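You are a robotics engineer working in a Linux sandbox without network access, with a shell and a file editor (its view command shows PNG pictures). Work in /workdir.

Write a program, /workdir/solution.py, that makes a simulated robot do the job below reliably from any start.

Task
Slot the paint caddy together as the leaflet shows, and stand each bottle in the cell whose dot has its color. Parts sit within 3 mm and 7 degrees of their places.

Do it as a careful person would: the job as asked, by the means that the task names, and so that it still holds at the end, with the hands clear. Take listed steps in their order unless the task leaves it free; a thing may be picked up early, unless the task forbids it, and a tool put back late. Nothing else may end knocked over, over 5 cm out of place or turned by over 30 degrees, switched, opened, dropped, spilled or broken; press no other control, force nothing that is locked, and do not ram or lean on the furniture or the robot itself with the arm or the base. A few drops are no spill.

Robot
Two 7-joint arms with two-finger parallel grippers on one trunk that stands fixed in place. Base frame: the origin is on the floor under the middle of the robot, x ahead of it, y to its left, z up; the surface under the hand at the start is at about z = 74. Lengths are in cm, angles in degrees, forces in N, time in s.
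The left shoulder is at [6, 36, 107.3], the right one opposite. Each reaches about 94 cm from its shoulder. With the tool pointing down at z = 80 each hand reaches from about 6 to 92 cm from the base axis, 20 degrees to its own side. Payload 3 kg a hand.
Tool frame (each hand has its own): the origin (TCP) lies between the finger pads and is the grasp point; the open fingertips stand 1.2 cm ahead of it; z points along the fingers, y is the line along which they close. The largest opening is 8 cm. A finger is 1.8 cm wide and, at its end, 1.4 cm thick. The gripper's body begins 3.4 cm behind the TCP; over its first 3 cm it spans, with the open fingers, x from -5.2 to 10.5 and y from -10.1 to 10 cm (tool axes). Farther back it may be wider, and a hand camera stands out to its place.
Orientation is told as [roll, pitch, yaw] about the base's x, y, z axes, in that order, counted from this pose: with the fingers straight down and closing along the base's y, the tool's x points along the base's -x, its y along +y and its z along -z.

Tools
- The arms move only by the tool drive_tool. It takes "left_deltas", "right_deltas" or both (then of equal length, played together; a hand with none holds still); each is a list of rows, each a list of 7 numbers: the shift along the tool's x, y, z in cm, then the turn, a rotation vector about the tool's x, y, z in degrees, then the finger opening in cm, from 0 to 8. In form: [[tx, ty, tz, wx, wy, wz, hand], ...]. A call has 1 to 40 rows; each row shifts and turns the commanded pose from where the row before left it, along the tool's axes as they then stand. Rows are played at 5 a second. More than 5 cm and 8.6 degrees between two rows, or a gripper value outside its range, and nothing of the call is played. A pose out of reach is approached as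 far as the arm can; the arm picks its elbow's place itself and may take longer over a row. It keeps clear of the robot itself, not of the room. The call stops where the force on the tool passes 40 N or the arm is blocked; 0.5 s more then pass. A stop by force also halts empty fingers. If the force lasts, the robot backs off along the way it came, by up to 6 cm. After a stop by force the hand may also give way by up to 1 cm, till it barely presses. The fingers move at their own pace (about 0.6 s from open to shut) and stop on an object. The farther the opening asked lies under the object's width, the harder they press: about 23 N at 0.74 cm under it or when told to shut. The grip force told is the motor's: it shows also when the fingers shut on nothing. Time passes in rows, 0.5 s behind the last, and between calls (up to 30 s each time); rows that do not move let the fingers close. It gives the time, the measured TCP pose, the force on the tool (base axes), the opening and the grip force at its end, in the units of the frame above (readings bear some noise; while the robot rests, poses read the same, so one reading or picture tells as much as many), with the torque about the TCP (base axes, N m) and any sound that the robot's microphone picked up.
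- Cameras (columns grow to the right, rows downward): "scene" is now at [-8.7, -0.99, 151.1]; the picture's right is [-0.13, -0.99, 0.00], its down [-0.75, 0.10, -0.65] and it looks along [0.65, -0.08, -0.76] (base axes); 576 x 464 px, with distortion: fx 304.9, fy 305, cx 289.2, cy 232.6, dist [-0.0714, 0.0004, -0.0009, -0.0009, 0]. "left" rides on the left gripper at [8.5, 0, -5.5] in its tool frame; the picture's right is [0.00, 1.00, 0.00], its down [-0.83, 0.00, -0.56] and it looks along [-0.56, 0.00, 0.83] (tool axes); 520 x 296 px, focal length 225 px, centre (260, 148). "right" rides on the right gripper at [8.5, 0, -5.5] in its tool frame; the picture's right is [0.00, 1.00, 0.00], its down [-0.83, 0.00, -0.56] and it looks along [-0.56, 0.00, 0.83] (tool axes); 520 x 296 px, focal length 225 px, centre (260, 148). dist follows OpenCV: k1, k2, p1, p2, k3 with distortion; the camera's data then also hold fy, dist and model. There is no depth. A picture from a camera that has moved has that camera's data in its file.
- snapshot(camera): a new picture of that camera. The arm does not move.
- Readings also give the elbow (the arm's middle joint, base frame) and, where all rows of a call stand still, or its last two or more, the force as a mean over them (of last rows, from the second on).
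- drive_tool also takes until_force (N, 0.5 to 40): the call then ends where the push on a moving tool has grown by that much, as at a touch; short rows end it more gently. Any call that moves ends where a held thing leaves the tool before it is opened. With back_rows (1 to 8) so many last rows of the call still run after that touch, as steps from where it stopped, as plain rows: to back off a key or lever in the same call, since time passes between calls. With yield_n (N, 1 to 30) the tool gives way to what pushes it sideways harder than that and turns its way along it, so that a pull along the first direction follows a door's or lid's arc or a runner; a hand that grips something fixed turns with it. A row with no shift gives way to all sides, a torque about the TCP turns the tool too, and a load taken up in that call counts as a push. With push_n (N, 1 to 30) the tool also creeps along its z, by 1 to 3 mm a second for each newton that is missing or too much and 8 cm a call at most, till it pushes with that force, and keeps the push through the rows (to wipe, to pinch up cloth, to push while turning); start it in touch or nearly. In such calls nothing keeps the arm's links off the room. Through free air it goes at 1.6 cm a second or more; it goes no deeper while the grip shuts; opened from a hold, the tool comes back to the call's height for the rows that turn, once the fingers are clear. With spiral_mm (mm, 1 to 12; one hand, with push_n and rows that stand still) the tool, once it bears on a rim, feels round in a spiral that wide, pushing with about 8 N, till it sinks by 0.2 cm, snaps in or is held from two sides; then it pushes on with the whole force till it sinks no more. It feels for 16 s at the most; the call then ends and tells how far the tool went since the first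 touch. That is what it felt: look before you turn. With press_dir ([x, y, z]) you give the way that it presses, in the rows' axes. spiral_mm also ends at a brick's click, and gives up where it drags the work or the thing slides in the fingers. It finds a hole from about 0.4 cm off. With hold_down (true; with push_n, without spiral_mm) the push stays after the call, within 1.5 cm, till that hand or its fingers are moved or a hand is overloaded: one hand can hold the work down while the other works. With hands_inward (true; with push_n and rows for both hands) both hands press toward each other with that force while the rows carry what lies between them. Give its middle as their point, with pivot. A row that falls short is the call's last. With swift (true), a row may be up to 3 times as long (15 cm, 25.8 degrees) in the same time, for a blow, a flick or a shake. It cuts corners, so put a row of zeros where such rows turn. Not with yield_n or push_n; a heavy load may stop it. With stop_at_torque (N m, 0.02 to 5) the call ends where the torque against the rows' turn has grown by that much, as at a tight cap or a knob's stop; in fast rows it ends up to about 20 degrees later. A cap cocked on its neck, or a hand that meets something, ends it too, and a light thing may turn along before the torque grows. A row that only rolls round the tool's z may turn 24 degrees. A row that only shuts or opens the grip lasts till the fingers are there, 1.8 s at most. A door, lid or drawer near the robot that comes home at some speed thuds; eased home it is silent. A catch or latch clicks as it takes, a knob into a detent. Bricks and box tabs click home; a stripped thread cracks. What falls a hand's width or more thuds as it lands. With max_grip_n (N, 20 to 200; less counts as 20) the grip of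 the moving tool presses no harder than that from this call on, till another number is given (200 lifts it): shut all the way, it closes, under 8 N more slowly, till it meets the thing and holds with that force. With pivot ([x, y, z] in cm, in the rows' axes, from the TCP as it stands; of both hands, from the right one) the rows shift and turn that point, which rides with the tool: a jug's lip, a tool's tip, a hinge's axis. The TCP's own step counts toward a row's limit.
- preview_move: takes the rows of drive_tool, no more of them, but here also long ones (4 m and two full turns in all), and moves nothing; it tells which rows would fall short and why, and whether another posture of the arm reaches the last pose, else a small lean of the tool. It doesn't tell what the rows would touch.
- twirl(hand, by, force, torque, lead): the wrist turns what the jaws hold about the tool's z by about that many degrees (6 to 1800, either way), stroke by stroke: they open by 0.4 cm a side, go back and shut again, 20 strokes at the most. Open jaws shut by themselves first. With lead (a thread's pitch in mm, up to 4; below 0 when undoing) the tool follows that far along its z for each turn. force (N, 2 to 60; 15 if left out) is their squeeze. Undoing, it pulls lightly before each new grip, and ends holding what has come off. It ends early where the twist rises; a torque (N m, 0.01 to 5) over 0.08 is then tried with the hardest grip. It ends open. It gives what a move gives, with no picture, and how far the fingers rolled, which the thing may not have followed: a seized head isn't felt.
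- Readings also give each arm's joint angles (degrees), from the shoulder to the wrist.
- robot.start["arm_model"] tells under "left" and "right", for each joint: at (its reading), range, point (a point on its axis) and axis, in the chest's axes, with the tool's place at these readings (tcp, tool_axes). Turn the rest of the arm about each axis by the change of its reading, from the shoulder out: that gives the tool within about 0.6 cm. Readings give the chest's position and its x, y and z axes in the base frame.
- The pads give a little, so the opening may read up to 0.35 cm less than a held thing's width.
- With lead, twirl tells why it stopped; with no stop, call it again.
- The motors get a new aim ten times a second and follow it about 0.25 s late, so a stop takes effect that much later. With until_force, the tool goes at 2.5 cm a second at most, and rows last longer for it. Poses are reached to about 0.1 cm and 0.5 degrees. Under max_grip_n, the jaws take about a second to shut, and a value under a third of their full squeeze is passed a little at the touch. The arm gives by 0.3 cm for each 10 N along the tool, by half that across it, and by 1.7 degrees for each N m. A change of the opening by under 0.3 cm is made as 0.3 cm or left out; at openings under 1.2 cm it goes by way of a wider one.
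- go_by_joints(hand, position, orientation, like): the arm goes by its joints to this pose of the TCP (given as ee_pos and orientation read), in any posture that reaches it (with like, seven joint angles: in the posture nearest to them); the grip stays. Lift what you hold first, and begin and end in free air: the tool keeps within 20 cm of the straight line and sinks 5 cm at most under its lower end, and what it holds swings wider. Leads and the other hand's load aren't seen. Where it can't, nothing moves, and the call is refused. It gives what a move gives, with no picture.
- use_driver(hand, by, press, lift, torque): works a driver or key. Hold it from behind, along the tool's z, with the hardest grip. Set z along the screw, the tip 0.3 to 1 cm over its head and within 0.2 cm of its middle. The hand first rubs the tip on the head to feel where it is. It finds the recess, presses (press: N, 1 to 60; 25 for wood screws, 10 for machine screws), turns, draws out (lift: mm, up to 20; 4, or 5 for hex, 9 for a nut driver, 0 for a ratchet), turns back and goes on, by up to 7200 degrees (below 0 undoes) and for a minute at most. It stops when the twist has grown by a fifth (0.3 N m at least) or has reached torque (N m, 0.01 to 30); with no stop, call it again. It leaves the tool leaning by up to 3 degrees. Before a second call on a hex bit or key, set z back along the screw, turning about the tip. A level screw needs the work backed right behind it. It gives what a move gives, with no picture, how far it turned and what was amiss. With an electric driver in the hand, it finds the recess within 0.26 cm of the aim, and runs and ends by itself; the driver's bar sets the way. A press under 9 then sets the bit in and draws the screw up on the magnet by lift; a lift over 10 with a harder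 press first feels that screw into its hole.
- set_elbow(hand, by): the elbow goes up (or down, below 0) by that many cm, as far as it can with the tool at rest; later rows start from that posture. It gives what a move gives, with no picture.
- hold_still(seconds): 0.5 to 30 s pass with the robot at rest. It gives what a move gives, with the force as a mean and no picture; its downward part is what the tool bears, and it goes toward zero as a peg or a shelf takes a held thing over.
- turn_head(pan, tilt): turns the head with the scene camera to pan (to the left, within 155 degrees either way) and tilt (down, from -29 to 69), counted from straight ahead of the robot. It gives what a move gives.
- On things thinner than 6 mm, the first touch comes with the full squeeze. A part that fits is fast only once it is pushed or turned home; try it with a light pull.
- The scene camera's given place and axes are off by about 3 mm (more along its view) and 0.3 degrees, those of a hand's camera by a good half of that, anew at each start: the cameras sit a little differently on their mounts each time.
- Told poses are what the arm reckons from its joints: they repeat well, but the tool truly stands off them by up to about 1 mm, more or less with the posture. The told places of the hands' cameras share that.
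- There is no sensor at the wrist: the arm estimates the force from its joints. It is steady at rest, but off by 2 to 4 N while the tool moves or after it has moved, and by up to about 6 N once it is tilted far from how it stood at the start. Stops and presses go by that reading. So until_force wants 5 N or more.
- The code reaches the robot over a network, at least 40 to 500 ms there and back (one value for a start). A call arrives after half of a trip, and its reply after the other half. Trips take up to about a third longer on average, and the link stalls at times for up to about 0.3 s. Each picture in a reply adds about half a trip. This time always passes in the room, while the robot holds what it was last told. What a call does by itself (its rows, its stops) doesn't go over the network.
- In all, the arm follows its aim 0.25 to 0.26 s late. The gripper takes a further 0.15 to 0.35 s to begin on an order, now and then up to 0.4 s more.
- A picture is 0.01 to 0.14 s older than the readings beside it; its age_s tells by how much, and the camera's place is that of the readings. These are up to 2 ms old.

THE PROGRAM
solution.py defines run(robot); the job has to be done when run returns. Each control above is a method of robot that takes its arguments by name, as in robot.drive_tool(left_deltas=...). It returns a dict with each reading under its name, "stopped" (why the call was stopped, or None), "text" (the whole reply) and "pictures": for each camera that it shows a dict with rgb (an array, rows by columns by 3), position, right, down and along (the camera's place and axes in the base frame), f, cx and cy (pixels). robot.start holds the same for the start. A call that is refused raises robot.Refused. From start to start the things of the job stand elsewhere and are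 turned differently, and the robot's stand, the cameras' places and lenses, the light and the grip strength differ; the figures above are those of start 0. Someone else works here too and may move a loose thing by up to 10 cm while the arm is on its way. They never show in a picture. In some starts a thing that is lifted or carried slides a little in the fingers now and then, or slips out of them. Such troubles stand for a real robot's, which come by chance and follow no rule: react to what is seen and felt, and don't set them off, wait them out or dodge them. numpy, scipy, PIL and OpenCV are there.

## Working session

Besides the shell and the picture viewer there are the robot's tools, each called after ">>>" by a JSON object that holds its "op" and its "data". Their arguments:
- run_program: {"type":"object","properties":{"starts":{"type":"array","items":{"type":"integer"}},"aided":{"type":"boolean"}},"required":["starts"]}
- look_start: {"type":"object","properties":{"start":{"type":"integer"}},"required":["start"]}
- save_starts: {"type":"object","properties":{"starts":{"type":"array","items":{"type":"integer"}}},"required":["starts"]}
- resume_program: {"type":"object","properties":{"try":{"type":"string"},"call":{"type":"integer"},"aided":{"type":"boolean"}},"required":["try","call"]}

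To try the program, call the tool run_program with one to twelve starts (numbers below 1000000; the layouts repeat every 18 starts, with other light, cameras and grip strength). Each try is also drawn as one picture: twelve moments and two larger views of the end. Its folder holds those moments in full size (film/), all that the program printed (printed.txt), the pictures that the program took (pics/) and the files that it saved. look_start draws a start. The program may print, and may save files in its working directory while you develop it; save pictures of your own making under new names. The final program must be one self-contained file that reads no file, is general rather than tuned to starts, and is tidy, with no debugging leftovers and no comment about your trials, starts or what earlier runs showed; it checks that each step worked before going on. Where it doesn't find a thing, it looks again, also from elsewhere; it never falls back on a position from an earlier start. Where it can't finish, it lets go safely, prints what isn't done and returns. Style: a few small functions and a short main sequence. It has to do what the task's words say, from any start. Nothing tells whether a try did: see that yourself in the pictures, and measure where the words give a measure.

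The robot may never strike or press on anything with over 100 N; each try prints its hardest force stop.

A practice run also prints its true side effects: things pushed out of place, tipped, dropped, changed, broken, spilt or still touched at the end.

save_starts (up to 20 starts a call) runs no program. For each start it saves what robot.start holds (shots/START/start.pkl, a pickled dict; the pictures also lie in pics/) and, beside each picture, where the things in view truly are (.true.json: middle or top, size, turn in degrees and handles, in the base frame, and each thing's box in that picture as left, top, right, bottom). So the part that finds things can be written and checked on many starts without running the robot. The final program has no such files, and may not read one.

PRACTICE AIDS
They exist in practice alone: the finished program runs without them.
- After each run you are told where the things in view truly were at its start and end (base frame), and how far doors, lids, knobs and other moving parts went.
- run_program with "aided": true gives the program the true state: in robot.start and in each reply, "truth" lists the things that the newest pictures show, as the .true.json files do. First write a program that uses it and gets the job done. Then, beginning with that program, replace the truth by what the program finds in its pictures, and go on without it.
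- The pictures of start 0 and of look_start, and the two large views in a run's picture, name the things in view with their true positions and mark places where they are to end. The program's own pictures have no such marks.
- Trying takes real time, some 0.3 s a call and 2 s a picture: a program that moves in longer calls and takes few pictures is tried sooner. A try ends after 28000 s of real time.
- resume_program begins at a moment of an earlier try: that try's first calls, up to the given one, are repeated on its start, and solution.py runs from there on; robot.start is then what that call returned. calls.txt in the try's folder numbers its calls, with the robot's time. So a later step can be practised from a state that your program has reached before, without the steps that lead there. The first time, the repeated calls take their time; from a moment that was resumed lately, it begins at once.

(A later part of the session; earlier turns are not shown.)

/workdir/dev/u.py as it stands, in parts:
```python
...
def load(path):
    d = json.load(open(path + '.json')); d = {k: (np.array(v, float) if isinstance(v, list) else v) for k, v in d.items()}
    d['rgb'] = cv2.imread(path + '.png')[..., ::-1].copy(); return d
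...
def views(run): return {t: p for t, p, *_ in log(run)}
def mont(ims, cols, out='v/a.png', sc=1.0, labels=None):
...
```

```bash
cd /workdir; cat dev/p3_vision.py dev/p4_find.py
```

```text
# ---------------------------------------------------------------- pictures

CAMERA = pose((8.5, 0, -5.5), Y * -34.22) @ spin(Z, 90)
FINGER = [grid((-1.1, 1.1), (-0.1, 1.6), (-0.8, 1.4)).reshape(-1, 3),
          np.vstack([grid((-1.2, 1.2), (0.6, 1.7), [-0.5]), grid((-1.4, 1.4), (0.7, 3.0), [-3.6])]).reshape(-1, 3)]


class View:
    """A hand camera's picture, with the camera's pose and the pixels that the fingers hide."""

    def __init__(self, picture, mount, opening):
        self.rgb = cv2.GaussianBlur(picture['rgb'].astype(np.float32), (0, 0), 0.6)
        self.f, self.centre = picture['f'], np.array([picture['cx'], picture['cy']]) - 0.5
        told = np.eye(4)
        axes = np.column_stack([picture[k] for k in ('right', 'down', 'along')])
        told[:3, :3], told[:3, 3] = Rotation.from_matrix(axes).as_matrix(), picture['position']
        self.told, self.pose, self.tool = told, told @ mount, told @ inv(CAMERA)
        shade = np.log(cv2.GaussianBlur(self.rgb, (0, 0), 0.6) + 25)
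        self.slopes = [cv2.Sobel(shade, -1, 1 - k, k, scale=1 / 8) for k in (0, 1)]
        self.free = np.zeros(self.rgb.shape[:2], np.uint8)
        self.free[3:-3, 3:-3] = 1
        for sign, part in itertools.product((1, -1), FINGER):
            corners = apply(self.tool, (part + Y * opening / 2) * (1, sign, 1))
            cv2.fillConvexPoly(self.free, cv2.convexHull(self.project(corners).round().astype(np.int32)), 0)

    @property
    def eye(self):
        return self.pose[:3, 3]

    def project(self, points):
        p = (points - self.eye) @ self.pose[:3, :3]
        return np.clip(self.centre + self.f * p[..., :2] / np.maximum(p[..., 2:], 0.01), -5000, 5000)

    def read(self, pixels, image):
        at = pixels.reshape(-1, pixels.shape[-2], 2).astype(np.float32)
        values = cv2.remap(image, at, None, cv2.INTER_LINEAR, borderMode=cv2.BORDER_REPLICATE)
        return values.reshape(pixels.shape[:-1] + image.shape[2:])

    def colours(self, points):
        return self.read(self.project(points), self.rgb)

    def sees(self, points, things=(), margin=0.1):
        seen = self.read(self.project(points), self.free) > 0
        for thing in things:
            seen[seen] = ~thing.hides(points[seen], self.eye, margin)
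        return seen


def outline_of(view, things, others):
    """The edges of the things that the view should show, given what else is in the way."""
    table = np.vstack([moved(t.pose, t.shape.outline(apply(inv(t.pose), view.eye))) for t in things])
    table = table[view.sees(table[:, :3], others)]
    return table[view.sees(table[:, :3], things, -0.04)] if len(table) else table


def normals(view, table):
    """The way across each edge in the picture."""
    at, ahead, out = (view.project(table[:, :3] + 0.02 * way) for way in (0, table[:, 3:6], table[:, 6:9]))
    normal = unit(ahead - at)[:, ::-1] * (1, -1)
    return normal * np.where(np.sum(normal * (out - at), 1) < 0, -1, 1)[:, None]


def find_edges(view, table, span):
    """Seeks each edge within span pixels. Gives the pixels found, the normals there and how clear each edge is."""
    at, normal, tones = view.project(table[:, :3]), normals(view, table), table[:, 9:]
    steps = np.arange(-span - 1.25, span + 1.3, 0.25)
    line = view.read(at[:, None] + steps[:, None] * normal[:, None], view.rgb)
    change = line[:, 8:] - line[:, :-8]
    rise = np.where(tones != 0, tones * change.sum(-1) / 3 ** 0.5, norm(change))
    steps = steps[4:-4]
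    peaks = (rise[:, 1:-1] >= rise[:, :-2]) & (rise[:, 1:-1] > rise[:, 2:])
    best = np.argmax(peaks * np.maximum(rise[:, 1:-1], 0) / (1 + (steps[1:-1] / span) ** 2), 1)
    rows = np.arange(len(at))
    a, b, c = (rise[rows, best + k] for k in range(3))
    offset = steps[best + 1] + 0.125 * np.clip((a - c) / np.minimum(a - 2 * b + c, -1e-6), -1, 1)
    contrast = np.maximum(b, 0) / (norm(line[rows, best + 5]) + 25)
    return at + offset[:, None] * normal, normal, peaks[rows, best] * np.clip(contrast / 0.15 - 0.2, 0, 1)


def fit(things, views, spread, others=(), spans=(4, 2.5, 1.5, 1.5), mount=False):
    """Moves the things as one until their outline lies on the edges in the views.

    spread says how far the first may be off along and about its own axes. With mount, the camera's seat
    on the hand is corrected too. Gives the first thing's new pose and the share of the outline found."""
    spread = np.r_[spread, 0.3, [0.2] * 3 * mount, [0.25] * 3 * mount] + 1e-6
    start, seats = things[0].pose, [view.pose for view in views]
    state, share = np.zeros(len(spread)), 0.0

    def place(s):
        for view, seat in zip(views, seats):
            view.pose = seat @ pose(s[7:10], s[10:13]) if mount else seat
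        return start @ pose(s[:3], s[3:6])

    def misses(s):
        T = place(s)
        return np.concatenate([np.sum((view.project(apply(T, points)) - pixels) * normal, 1) + s[6] * tone
                               for view, points, tone, pixels, normal, _ in found])

    for span in spans:
        T, found = place(state), []
        for view in views:
            table = outline_of(view, [Thing(t.shape, T @ inv(start) @ t.pose) for t in things], others)
            if len(table) > 8:
                found.append((view, apply(inv(T), table[:, :3]), table[:, 9], *find_edges(view, table, span)))
        if not found:
            return start, 0.0
        clear, miss = np.concatenate([f[-1] for f in found]), misses(state)
        slope = np.column_stack([(misses(state + 1e-3 * d) - miss) / 1e-3 for d in np.eye(len(state))])
        step = np.zeros(len(state))
        for scale in span * np.array([0.8, 0.5, 0.35, 0.3]):
            weight = 2 * clear / (1 + ((miss + slope @ step) / scale) ** 2) ** 2
            step = -np.linalg.solve(slope.T * weight @ slope + np.diag(spread ** -2.0),
                                    slope.T * weight @ miss + state / spread ** 2)
        state += step
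        share = np.sum(clear * (np.abs(miss + slope @ step) < 0.8)) / (len(clear) + 10)
    fit.rms = np.sqrt(np.sum(weight * (miss + slope @ step) ** 2) / (weight.sum() + 1e-9)); fit.state = state; fit.n = len(clear)  # DEV
    return place(state), share


def scan(thing, views, moves, others=(), costs=0):
    """The best of these small moves of a thing in its own frame, as a score and the moved thing."""
    poses, total, count = thing.pose @ moves, np.zeros(len(moves)), 30
    for view in views:
        table = outline_of(view, [thing], others)
        table = table[::len(table) // 160 + 1]
        if len(table):
            points = apply(inv(thing.pose), table[:, :3]) @ poses[:, :3, :3].transpose(0, 2, 1) + poses[:, None, :3, 3]
            normal, at = normals(view, table), view.project(points)
            u, v = (view.read(at, slope) for slope in view.slopes)
            across, aside = u * normal[:, :1] + v * normal[:, 1:], u * normal[:, 1:] - v * normal[:, :1]
            rise = np.where(table[:, 9] != 0, table[:, 9] * across.sum(-1) / 3 ** 0.5, norm(across))
            total += np.clip((rise - norm(aside)) / 0.12, -0.3, 1).sum(1)
            count += len(table)
    scores = total / count - costs
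    return scores.max(), Thing(thing.shape, poses[scores.argmax()])


# ---------------------------------------------------------------- finding things on the table

CELL = 0.2
PLAN = grid(np.arange(15, 110, CELL), np.arange(-80, 65, CELL), [0])[:, :, 0]


def line_map(views, z):
    """A map of the edges that the views show at height z: complex numbers with twice the edge's direction."""
    total, count = 0, 0
    for view in views:
        at = view.project(PLAN + Z * z)
        shade, seen = np.log(view.read(at, view.rgb) + 25), view.read(at, view.free)
        slope = cv2.Sobel(shade, -1, 0, 1) + 1j * cv2.Sobel(shade, -1, 1, 0)
        doubled = -np.sum(slope ** 2, -1)
        total, count = total + seen * doubled / (np.abs(doubled) + 0.3), count + seen
    return total / np.maximum(count, (len(views) + 1) / 2)


def matches(lines, points, ways, weights, z, count, yaws):
    """The poses at height z at which a flat figure of edges matches a line map best, the best first."""
    size = int(norm(points[:, :2]).max() / CELL) + 4
    parts = [cv2.GaussianBlur(part.astype(np.float32), (0, 0), 0.7) for part in (lines.real, lines.imag)]
    best, turn = np.full(lines.shape, -9, np.float32), np.zeros(lines.shape)
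    for yaw in yaws:
        kernel = np.zeros((2 * size + 1,) * 2, complex)
        cells = (apply(spin(Z, yaw), points)[:, :2] / CELL).round().astype(int) + size
        np.add.at(kernel, tuple(cells.T), weights * ((ways[:, 0] + 1j * ways[:, 1]) * np.exp(1j * np.radians(yaw))) ** 2)
        match = sum(cv2.filter2D(part, -1, k.astype(np.float32)) for part, k in zip(parts, (kernel.real, kernel.imag)))
        turn[match > best], best = yaw, np.maximum(match, best)
    peaks = np.argwhere(best == cv2.dilate(best, np.ones((9, 9))))
    peaks = peaks[np.argsort(-best[tuple(peaks.T)])[:count]]
    return [flat(*PLAN[i, j, :2], z, turn[i, j]) for i, j in peaks]


def find_base(views):
    """The base's pose and the share of its outline that shows there."""
    guesses = matches(line_map(views, FLOOR), BASE.table[:, :3], BASE.table[:, 3:6], 1, FLOOR, 4, range(-90, 90, 3))
    return max((fit([Thing(BASE, T)], views, [1, 1, 0.1, 0, 0, 3], spans=(6, 4, 2, 1.5)) for T in guesses),
               key=lambda result: result[1])


LYING = pose((-5, 0, 1.7), Y * 90)


def guesses(shape, views, lying):
    """Rough poses at which a thing of this shape may stand or lie, by the figure that it shows from above."""
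    if shape is BOTTLE and lying:
        points, ways = (np.vstack(c) for c in zip(along(rectangle(-1, 0, 4, 1.85), 0.1), along(rectangle(4, 0, 1, 1.3), 0.1)))
        lines = line_map(views, (TABLE + MAT) / 2 + 1.7)
        return [shifted(T, Z * z) @ LYING for T in matches(lines, points, ways, 1, 0, 40, range(0, 360, 5)) for z in (TABLE, MAT)]
    if shape is BOTTLE:
        points = np.vstack([ring(1.2, 60), ring(0.85, 40)])
        return [T for z in (TABLE, MAT) for T in matches(line_map(views, z + 10), points, unit(np.cross(Z, points)), 1, z, 25, [0])]
    rim = grid(np.arange(-shape.top / 2 - 2, shape.top / 2 + 2.01, 0.1), (-THICK / 2, THICK / 2), [0]).reshape(-1, 3)
    weights = np.where(np.abs(rim[:, 0]) < shape.top / 2, 1, -1)
    return matches(line_map(views, MAT + shape.height), rim, np.tile(X, (len(rim), 1)), weights, MAT, 60, range(-90, 90, 2))


def tint(colour, white):
    """A colour's hue and lightness next to a white that lies in the same light."""
    ratio = np.minimum(colour / (white + 1), 1.2)
    return np.r_[(ratio - ratio.mean()) / (ratio.max() + 0.15), 0.7 * ratio.mean()]


def dot_tints(base, views):
    spots = [apply(base, ring(0.6, 8) + (x, y, 0)) for x, y in CELLS]
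    colours = np.array([np.median(np.vstack([view.colours(p)[view.sees(p)] for view in views]), 0) for p in spots])
    return np.array([tint(colour, colours[colours.min(1).argmax()]) for colour in colours])


def paint(bottle, views, others):
    """The tint of a bottle's body, or None if no view shows it with a white cap."""
    tints = []
    for view in views:
        eye = apply(inv(bottle.pose), view.eye)
        turns = [bottle.pose @ spin(Z, np.degrees(np.arctan2(eye[1], eye[0])) + a) for a in (-30, -10, 10, 30)]
        body, cap = (np.vstack([apply(T, block((r, r), (0, 0), span)) for T in turns])
                     for r, span in ((1.7, (5, 6.8)), (1.2, (8.5, 9.6))))
        body, cap = (view.colours(p)[view.sees(p, others)] for p in (body, cap))
        if norm(eye[:2]) > 6 and min(len(body), len(cap)) > 8:
            white = np.median(cap, 0)
            tints.append(np.r_[tint(np.median(body, 0), white), white.min() / white.max()])
    return np.median(tints, 0) if tints else None
```

```bash
cd /workdir; cat dev/old/p5_hand.py dev/dbg.py dev/build.sh dev/lib.py dev/u.py
```

```text
# ---------------------------------------------------------------- the hands

class Trouble(Exception):
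    """A step did not work."""


class Hand:
    """One arm with its gripper and camera. Both hands share one dict of the newest readings."""

    def __init__(self, robot, side, readings):
        self.robot, self.side, self.readings = robot, side, readings
        self.sign = 1 if side == 'left' else -1
        self.opening, self.mount = 8.0, np.eye(4)

    @property
    def pose(self):
        T = np.eye(4)
        T[:3, :3] = Rotation.from_euler('xyz', self.readings[self.side + '_orientation'], degrees=True).as_matrix()
        return shifted(T @ DOWN, self.readings[self.side + '_ee_pos'])

    @property
    def at(self):
        return self.pose[:3, 3]

    @property
    def width(self):
        return self.readings[self.side + '_width']

    @property
    def force(self):
        return np.array(self.readings[self.side + '_force'])

    def rows(self, goals, step):
        rows, last = [], self.pose
        for goal in goals:
            shift, turn = goal[:3, 3] - last[:3, 3], turn_of(inv(last) @ goal)
            count = int(np.ceil(max(norm(shift) / step, norm(turn) / 8, 1e-3)))
            for k in range(count):
                axes = (last @ pose(turn=turn * k / count))[:3, :3]
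                rows.append([float(v) for v in (*(shift @ axes / count), *(turn / count), self.opening)])
            last = goal
        return rows

    def drive(self, rows, **options):
        """Plays rows and tells why they were cut short, if they were."""
        for k in range(0, len(rows), 40):
            reply = self.robot.drive_tool(**{self.side + '_deltas': rows[k:k + 40]}, **options)
            self.readings.update(reply)
            if reply['stopped']:
                return reply['stopped']
        return None

    def move(self, *goals, step=4.0, **options):
        return self.drive(self.rows(goals, step), **options)

    def grip(self, opening, **options):
        self.opening = opening
        self.drive([[0.0] * 6 + [float(opening)]], **options)

    def look(self):
        picture = self.robot.snapshot(camera=self.side)['pictures'][self.side]
        return View(picture, self.mount, self.width)


# ---- development wrapper
import pickle, time, traceback
np.set_printoptions(precision=2, suppress=True, linewidth=200)
_LOG, _T0, _NOW = [], time.time(), {}
def note(*a):
    with open('notes.txt', 'a') as f: print('[%d %.0f]' % (_NOW.get('n', 0), _NOW.get('time', 0)), *a, file=f)
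def rel(T): return np.r_[T[:3, 3], turn_of(T)]
class Spy:
    def __init__(s, robot):
        s.r, s.start, s.Refused = robot, robot.start, robot.Refused
        _NOW.update(robot.start); _NOW['n'] = 0
    def __getattr__(s, name):
        def call(**kw):
            r = getattr(s.r, name)(**kw)
            _NOW['n'] += 1
            if name == 'snapshot':
                p = dict(r['pictures'][kw['camera']]); p['rgb'] = cv2.imencode('.png', p['rgb'])[1]
                _LOG.append((_NOW['n'], kw['camera'], p, {k: v for k, v in _NOW.items() if k.startswith(('left', 'right', 'time'))}, r.get('truth')))
                if r.get('truth') is not None: _NOW['truth'] = r['truth']
            else:
                _NOW.update({k: v for k, v in r.items() if k != 'truth'})
                if name != 'preview_move':
                    side = 'left' if 'left_deltas' in kw or kw.get('hand') == 'left' else 'right'
                    extra = [l for l in r['text'].split('\n') if not l.startswith(('left_', 'right_', 'time', 'chest', 'head pan', 'left joints allow', 'right joints allow'))]
                    with open('moves.txt', 'a') as f: print(_NOW['n'], r['time'], name[:5], side[0], r[side + '_ee_pos'], r[side + '_orientation'], 'F', r[side + '_force'], 'w', r[side + '_width'], r[side + '_gripper_force'], {k: v for k, v in kw.items() if 'deltas' not in k} or '', ' '.join(extra)[:260], file=f)
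            return r
        return call
_run = run
def run(robot):
    try:
        _run(Spy(robot))
    except Exception:
        note(traceback.format_exc()); raise
    finally:
        pickle.dump(_LOG, open('log.pkl', 'wb')); note('wall', round(time.time() - _T0), 'cpu', round(time.process_time()))
#!/bin/bash
# build.sh [experiment.py] : development build with the logging wrapper
cd /workdir; cat dev/p[0-9]*_*.py $@ dev/dbg.py > solution.py; python3 -m py_compile solution.py
import glob, sys, time
sys.path.insert(0, '/workdir/dev')
from u import *
for f in sorted(glob.glob('/workdir/dev/p[0-9]*_*.py')): exec(compile(open(f).read(), f, 'exec'))
np.set_printoptions(precision=2, suppress=True, linewidth=170)
def draw(view, things, others=(), im=None, sc=3, col=(0,255,0)):
    if im is None: im = cv2.resize(np.clip(view.rgb*(130/max(view.rgb.mean(),70)),0,255).astype(np.uint8), None, fx=sc, fy=sc, interpolation=cv2.INTER_CUBIC)
    if things:
        P = outline_of(view, things, others)[:, :3]
        if len(P):
            for q in view.project(P): cv2.circle(im, tuple(int(round(v)) for v in (q + .5) * sc - .5), 1 if sc>2 else 0, col, -1)
    return im
def truth(run): return pickle.load(open(f'runs/{run}/truth.pkl','rb'))
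def rel(T): return np.r_[T[:3, 3], turn_of(T)]
def shots(run):
    """call number -> (camera, picture, readings, truth)"""
    out = {}
    for n, cam, p, rd, tr in pickle.load(open(f'runs/{run}/log.pkl', 'rb')):
        p['rgb'] = cv2.imdecode(p['rgb'], 1); out[n] = (cam, p, rd, tr)
    return out
def survey(s, tags, cache={}):
    if not cache: cache.update(pickle.load(open('/workdir/dev/mounts.pkl', 'rb')))
    V = views(f'005_start{s}')
    return [View(V[t], cache[s, t[0]][0], 8) for t in tags.split()], cache[s, 'L'][1]
STARTS = (0,1,2,3,4,7,8,11,12)
import pickle, json, cv2, numpy as np
def load(path):
    d = json.load(open(path + '.json')); d = {k: (np.array(v, float) if isinstance(v, list) else v) for k, v in d.items()}
    d['rgb'] = cv2.imread(path + '.png')[..., ::-1].copy(); return d
def proj(p, X):
    X = np.asarray(X, float) - p['position']
    z = X @ p['along']; x = X @ p['right'] / z; y = X @ p['down'] / z
    if 'dist' in p:
        k1, k2, p1, p2, k3 = p['dist']; r2 = x * x + y * y; g = 1 + k1 * r2 + k2 * r2 ** 2 + k3 * r2 ** 3
        x, y = x * g + 2 * p1 * x * y + p2 * (r2 + 2 * x * x), y * g + p1 * (r2 + 2 * y * y) + 2 * p2 * x * y
    return np.stack([p['cx'] + p['f'] * x, p['cy'] + p.get('fy', p['f']) * y], -1)
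def rect(p, o, u, v, ur, vr, s=40, grid=True, gain=1.0):
    a, b = np.meshgrid(np.arange(ur[0], ur[1], 1 / s), np.arange(vr[0], vr[1], 1 / s))
    X = np.array(o, float) + a[..., None] * np.array(u, float) + b[..., None] * np.array(v, float)
    q = proj(p, X).astype(np.float32)
    im = cv2.remap(p['rgb'][..., ::-1].copy(), q[..., 0], q[..., 1], cv2.INTER_CUBIC)
    im = np.clip(im * gain, 0, 255).astype(np.uint8)
    if grid:
        for i in range(int(np.ceil(ur[0])), int(ur[1]) + 1):
            for j in range(int(np.ceil(vr[0])), int(vr[1]) + 1):
                x, y = int((i - ur[0]) * s), int((j - vr[0]) * s)
                cv2.circle(im, (x, y), 1, (0, 255, 0), -1)
            cv2.putText(im, str(i), (int((i - ur[0]) * s) - 4, 12), 0, 0.4, (255, 255, 0), 1)
        for j in range(int(np.ceil(vr[0])), int(vr[1]) + 1): cv2.putText(im, str(j), (0, int((j - vr[0]) * s) + 4), 0, 0.4, (255, 255, 0), 1)
    return im
def stack(ims, out, horiz=False):
    if horiz:
        h = max(i.shape[0] for i in ims); cv2.imwrite(out, np.hstack([np.pad(i, ((0, h - i.shape[0]), (0, 4), (0, 0))) for i in ims]))
    else:
        w = max(i.shape[1] for i in ims); cv2.imwrite(out, np.vstack([np.pad(i, ((0, 4), (0, w - i.shape[1]), (0, 0))) for i in ims]))
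def log(run): return pickle.load(open(f'runs/{run}/log.pkl', 'rb'))
def views(run): return {t: p for t, p, *_ in log(run)}
def mont(ims, cols, out='v/a.png', sc=1.0, labels=None):
    ims = [cv2.resize(np.ascontiguousarray(i), None, fx=sc, fy=sc, interpolation=cv2.INTER_CUBIC if sc > 1 else cv2.INTER_AREA) for i in ims]
    h, w = max(i.shape[0] for i in ims), max(i.shape[1] for i in ims)
    M = np.zeros((-(-len(ims) // cols) * h, cols * w, 3), np.uint8)
    for k, i in enumerate(ims):
        if labels: cv2.putText(i, str(labels[k]), (2, 12), 0, 0.45, (0, 255, 0), 1)
        M[k // cols * h:k // cols * h + i.shape[0], k % cols * w:k % cols * w + i.shape[1]] = i
    cv2.imwrite(out, M[..., ::-1])
```

```bash
cd /workdir; mv dev/p2_vision.py dev/old/p2_vision_b.py; cat dev/e7.py; ls runs; ls runs/008_start0 runs/008_start0/film | head -50; python3 - <<'E'
import json
d=json.load(open('shots/0/pics/000_scene.true.json')) if False else None
E
ls shots/0 shots/0/pics 2>/dev/null; python3 -c "
import pickle
s=pickle.load(open('shots/0/start.pkl','rb'))
print({k:v for k,v in s.items() if k not in('pictures','text')})"
```

```text
def tool(x, y, z, yaw=0, pitch=0): return flat(x, y, z, yaw) @ spin(Y, pitch) @ DOWN
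def run(robot):
    rd = dict(robot.start); L, R = Hand(robot, 'left', rd), Hand(robot, 'right', rd)
    cmd = L.pose
    def go(rows, tag, **o):
        nonlocal cmd
        L.drive([list(map(float, r)) + [8.0] for r in rows], **o)
        for r in rows: cmd = cmd @ pose(r[:3], r[3:6])
        e = inv(cmd) @ L.pose
        note(tag, e[:3, 3], turn_of(e), L.force)
    rows = L.rows([tool(60, 8, 100)], 4); go([r[:6] for r in rows], 'far')
    for k in range(3): go([[0] * 6] * 2, 'still')
    for k in range(4):
        go([[0, 0, .25, 0, 0, 0]] * 2, 'down'); go([[0, 0, -.25, 0, 0, 0]] * 2, 'up')
    for k in range(6): go([[0, 0, .15, 0, 0, 0]] * 2, 'down..')
    for k in range(8): go([[0, .03, 0, 0, 0, 0]], 'y+')
    for k in range(8): go([[0, -.03, 0, 0, 0, 0]], 'y-')
    for k in range(3):
        go([[0, 0, .15, 0, 0, 0]] * 6, 'down uf', until_force=7); go([[0, 0, -.45, 0, 0, 0]] * 2, 'up')
    for k in range(3): go([[0] * 6] * 5, 'still')
    note(rd['text'])
002_start5
003_start0
004_start0
005_start0
005_start1
005_start11
005_start12
005_start2
005_start3
005_start4
005_start7
005_start8
006_start0
007_start18
007_start20
007_start23
007_start24
007_start27
007_start31
007_start32
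007_start33
008_start0
009_start0
runs/008_start0:
calls.txt
film
film.png
log.pkl
moves.txt
notes.txt
pics
printed.txt
solution.py

runs/008_start0/film:
00_0s.png
01_19s.png
02_31s.png
03_48s.png
04_60s.png
05_77s.png
06_88s.png
07_106s.png
08_118s.png
09_141s.png
10_166s.png
11_212s.png
shots/0:
pics
start.pkl

shots/0/pics:
000_left.json
000_left.png
000_left.true.json
000_right.json
000_right.png
000_right.true.json
000_scene.json
000_scene.png
000_scene.true.json
{'stopped': None, 'time': 0.0, 'left_ee_pos': [49.22, 24.69, 108.24], 'left_orientation': [0.0, 0.0, 0.0], 'left_force': [0.0, 0.0, 0.0], 'left_ft_torque': [0.0, 0.0, 0.0], 'left_width': 8.0, 'left_gripper_force': 0.1, 'left_joint angles': [7.2, -18.0, 7.0, 136.2, 2.5, 61.7, 12.7], 'left_elbow': [3.91, 35.2, 139.9], 'right_ee_pos': [58.54, -24.25, 98.97], 'right_orientation': [0.0, -0.1, 0.0], 'right_force': [0.0, 0.0, 0.0], 'right_ft_torque': [0.0, 0.0, 0.0], 'right_width': 8.0, 'right_gripper_force': 0.0, 'right_joint angles': [7.6, 4.0, 5.1, 126.4, -0.5, 49.6, 12.9], 'right_elbow': [16.19, -33.91, 138.3], 'chest position': [0.02, 0.01, 107.28], 'chest axes': [[1.0, 0.0, 0.0], [0.0, 1.0, 0.0], [0.0, 0.0, 1.0]], 'head pan, tilt': [-7.3, 49.4], 'arm_model': {'left': {'at': [7.16, -17.97, 7.01, 136.19, 2.46, 61.67, 12.67], 'range': [[-164.0, 164.0], [-99.0, 99.0], [-164.0, 164.0], [6.0, 174.0], [-164.0, 164.0], [-33.0, 179.0], [-209.0, 119.0]], 'point': [[6.0, 36.0, 0.0], [6.0, 36.0, 0.0], [-3.67, 37.21, 30.06], [3.93, 35.24, 32.58], [40.65, 26.63, 21.62], [40.65, 26.63, 21.62], [49.24, 24.7, 10.92]], 'axis': [[0.0, 0.0, -1.0], [0.1246, 0.9922, 0.0], [0.3061, -0.0384, -0.9512], [0.2389, 0.9703, 0.0377], [-0.8589, 0.1931, 0.4744], [0.2193, 0.9757, -0.0001], [-0.0002, 0.0001, 1.0]], 'slides': [False, False, False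, False, False, False, False], 'tcp': [49.24, 24.7, 0.92], 'tool_axes': [[-1.0, 0.0, -0.0002], [0.0, 1.0, -0.0001], [0.0002, -0.0001, -1.0]]}, 'right': {'at': [7.61, 3.98, 5.05, 126.4, -0.47, 49.57, 12.94], 'range': [[-164.0, 164.0], [-99.0, 99.0], [-164.0, 164.0], [6.0, 174.0], [-164.0, 164.0], [-33.0, 179.0], [-209.0, 119.0]], 'point': [[6.0, -36.0, 0.0], [6.0, -36.0, 0.0], [8.18, -35.71, 31.52], [16.21, -33.9, 30.95], [49.94, -26.21, 12.37], [49.94, -26.21, 12.37], [58.53, -24.24, 1.68]], 'axis': [[0.0, 0.0, 1.0], [-0.1325, 0.9912, 0.0], [0.0689, 0.0092, 0.9976], [-0.219, 0.9757, 0.0061], [0.7425, 0.1707, -0.6477], [-0.2242, 0.9745, -0.0001], [0.001, 0.0001, -1.0]], 'slides': [False, False, False, False, False, False, False], 'tcp': [58.54, -24.24, -8.32], 'tool_axes': [[-1.0, -0.0003, -0.001], [-0.0003, 1.0, 0.0001], [0.001, 0.0001, -1.0]]}}}
```

View /workdir/start0/pics/000_scene.png

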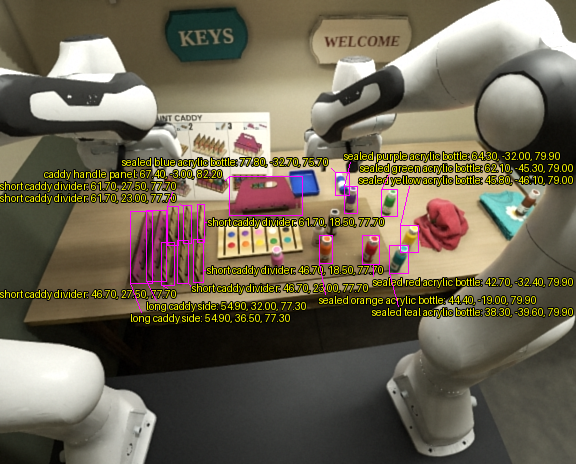

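```bash
cd /workdir; python3 - <<'E'
import sys; sys.path.insert(0,'dev')
from lib import *
V=views('005_start7')
print(list(V))
mont([V[t]['rgb'] for t in ('L0','L4','R0','R2')],2,sc=1.5)
import json
cent={0:(54.4,0),1:(69.4,-5),2:(59.4,-5),3:(69.4,-10),4:(69.4,0),5:(59.4,0),6:(59.4,-10),7:(74.4,-5),8:(59.4,-5),9:(64.4,-5),10:(69.4,-5),11:(69.4,5),12:(64.4,5),13:(59.4,5),14:(59.4,10),15:(59.4,0),16:(54.4,-5),17:(59.4,5)}
for s in range(18):
    th={}
    for c in ('scene','left','right'):
        d=json.load(open(f'shots/{s}/pics/000_{c}.true.json'))
        if s==0 and c=='scene': print(str(d)[:900])
        for t in (d if isinstance(d,list) else d.get('things',[])):
            if 'bottle' in t['name']: th[t['name']]=t
    out=[]
    for n,t in th.items():
        p=t.get('middle') or t.get('top') or t.get('position')
        out.append('%s(%.0f,%.0f%s)'%(n.split()[1][:3],p[0]-cent[s][0],p[1]-cent[s][1],'' if p[2]>79.5 else ' T' if p[2]>78.5 else ' LY'))
    print(s,cent[s],' '.join(out))
E
```

```text
['L0', 'R0', 'R1', 'R2', 'L1', 'L2', 'L3', 'L4', 'L5', 'L6', 'R3', 'R4', 'R5', 'R6', 'R7', 'R8']
{'time_s': 0.0, 'things': [{'name': 'short caddy divider', 'centre': [46.7, 18.5, 77.7], 'size': [11.8, 0.6, 5.6], 'yaw': 0.0, 'tilt': 0, 'foot_top_z': [74.9, 80.5], 'box': [193, 239, 203, 282]}, {'name': 'short caddy divider', 'centre': [61.7, 18.5, 77.7], 'size': [11.8, 0.6, 5.6], 'yaw': 0.0, 'tilt': 0, 'foot_top_z': [74.9, 80.5], 'box': [197, 204, 204, 242]}, {'name': 'short caddy divider', 'centre': [46.7, 23.0, 77.7], 'size': [11.8, 0.6, 5.6], 'yaw': 0.0, 'tilt': 0, 'foot_top_z': [74.9, 80.5], 'box': [177, 240, 188, 283]}, {'name': 'short caddy divider', 'centre': [61.7, 23.0, 77.7], 'size': [11.8, 0.6, 5.6], 'yaw': 0.0, 'tilt': 0, 'foot_top_z': [74.9, 80.5], 'box': [183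, 205, 191, 243]}, {'name': 'short caddy divider', 'centre': [46.7, 27.5, 77.7], 'size': [11.8, 0.6, 5.6], 'yaw': 0.0, 'tilt': 0, 'foot_top_z': [74.9, 80.5], 'box': [161, 242, 174, 285]}, {'name': 'short caddy divideTraceback (most recent call last):
  File "<stdin>", line 18, in <module>
TypeError: 'NoneType' object is not subscriptable
```

```bash
cd /workdir; python3 - <<'E'
import json
cent={0:(54.4,0),1:(69.4,-5),2:(59.4,-5),3:(69.4,-10),4:(69.4,0),5:(59.4,0),6:(59.4,-10),7:(74.4,-5),8:(59.4,-5),9:(64.4,-5),10:(69.4,-5),11:(69.4,5),12:(64.4,5),13:(59.4,5),14:(59.4,10),15:(59.4,0),16:(54.4,-5),17:(59.4,5)}
for s in range(18):
    th={}
    for c in ('scene','left','right'):
        d=json.load(open(f'shots/{s}/pics/000_{c}.true.json'))
        for t in d['things']:
            if 'bottle' in t['name']: th[t['name']]=t
    out=[]
    for n,t in th.items():
        p=t['centre']
        out.append('%s(%.0f,%.0f%s)'%(n.split()[1][:3],p[0]-cent[s][0],p[1]-cent[s][1],'' if p[2]>79.5 else ' T' if p[2]>78.5 else ' LY%.0f'%t['yaw']))
    print(s,cent[s],' '.join(out))
E
```

```text
0 (54.4, 0) red(-12,-32) ora(-10,-19) yel(-9,-46 T) gre(8,-45 T) tea(-16,-40) blu(23,-33 LY-91) pur(10,-32)
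1 (69.4, -5) red(-6,-31) ora(-10,-19) yel(-8,-47 LY-179) gre(-14,-34) tea(-16,-20) blu(14,-28) pur(15,-22)
2 (59.4, -5) red(-16,1) ora(-6,-19) yel(-1,-47 T) gre(3,-48 LY180) tea(22,-28 LY90) blu(-11,-6) pur(-12,-26)
3 (69.4, -10) red(-14,-19) ora(-11,-12) yel(12,-36) gre(-1,-44 T) tea(11,-29) blu(12,-21) pur(4,-30)
4 (69.4, 0) red(-15,-7) ora(-12,-13) yel(-4,-40) gre(6,-35) tea(9,-28) blu(15,-22) pur(23,-31 LY-87)
5 (59.4, 0) red(-14,-25) ora(-10,-19) yel(-0,-47 LY0) gre(-13,-35) tea(4,-27) blu(-12,-10) pur(11,-23)
6 (59.4, -10) red(-12,-29) ora(-10,-19) yel(-10,-46 T) gre(18,-33 T) tea(-1,-32) blu(13,-24) pur(4,-26)
7 (74.4, -5) red(-16,4) ora(-5,-24) yel(2,-47 LY-177) gre(-9,-38) tea(14,-22) blu(-11,-11) pur(6,-18)
8 (59.4, -5) red(-3,-29) ora(-10,-22) yel(-10,-48 LY177) gre(6,-40) tea(15,-28) blu(11,-22) pur(7,-33)
9 (64.4, -5) red(-15,-30) ora(-10,-19) yel(-6,-38) gre(1,-46 T) tea(14,-27) blu(11,-21) pur(-13,-11)
10 (69.4, -5) red(-14,1) ora(-12,-25) yel(15,-34) gre(-5,-47 LY-179) tea(13,-28) blu(5,-19) pur(4,-26)
11 (69.4, 5) red(-12,2) ora(-10,-19) yel(10,-47 LY177) gre(-4,-39) tea(-12,-26) blu(23,-30 LY92) pur(-12,-9)
12 (64.4, 5) red(-13,8) ora(-12,-17) yel(-4,-33) gre(-12,-37) tea(4,-33) blu(22,-27 LY90) pur(10,-20)
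13 (59.4, 5) red(-10,-9) ora(-8,-24) yel(10,-39) gre(-12,-35) tea(23,-32 LY88) blu(-16,-15) pur(5,-33)
14 (59.4, 10) red(-15,-13) ora(-10,-19) yel(3,-36) gre(-8,-34) tea(3,-27) blu(13,-21) pur(-16,-4)
15 (59.4, 0) red(-11,5) ora(-10,-19) yel(5,-44 T) gre(-10,-38) tea(-12,-25) blu(12,-20) pur(23,-31 LY-88)
16 (54.4, -5) red(-15,-26) ora(-11,-18) yel(1,-36) gre(-7,-37) tea(11,-31) blu(11,-22) pur(-14,-2)
17 (59.4, 5) red(-15,-12) ora(-12,-20) yel(0,-39) gre(11,-34) tea(10,-28) blu(-14,-2) pur(4,-26)
```

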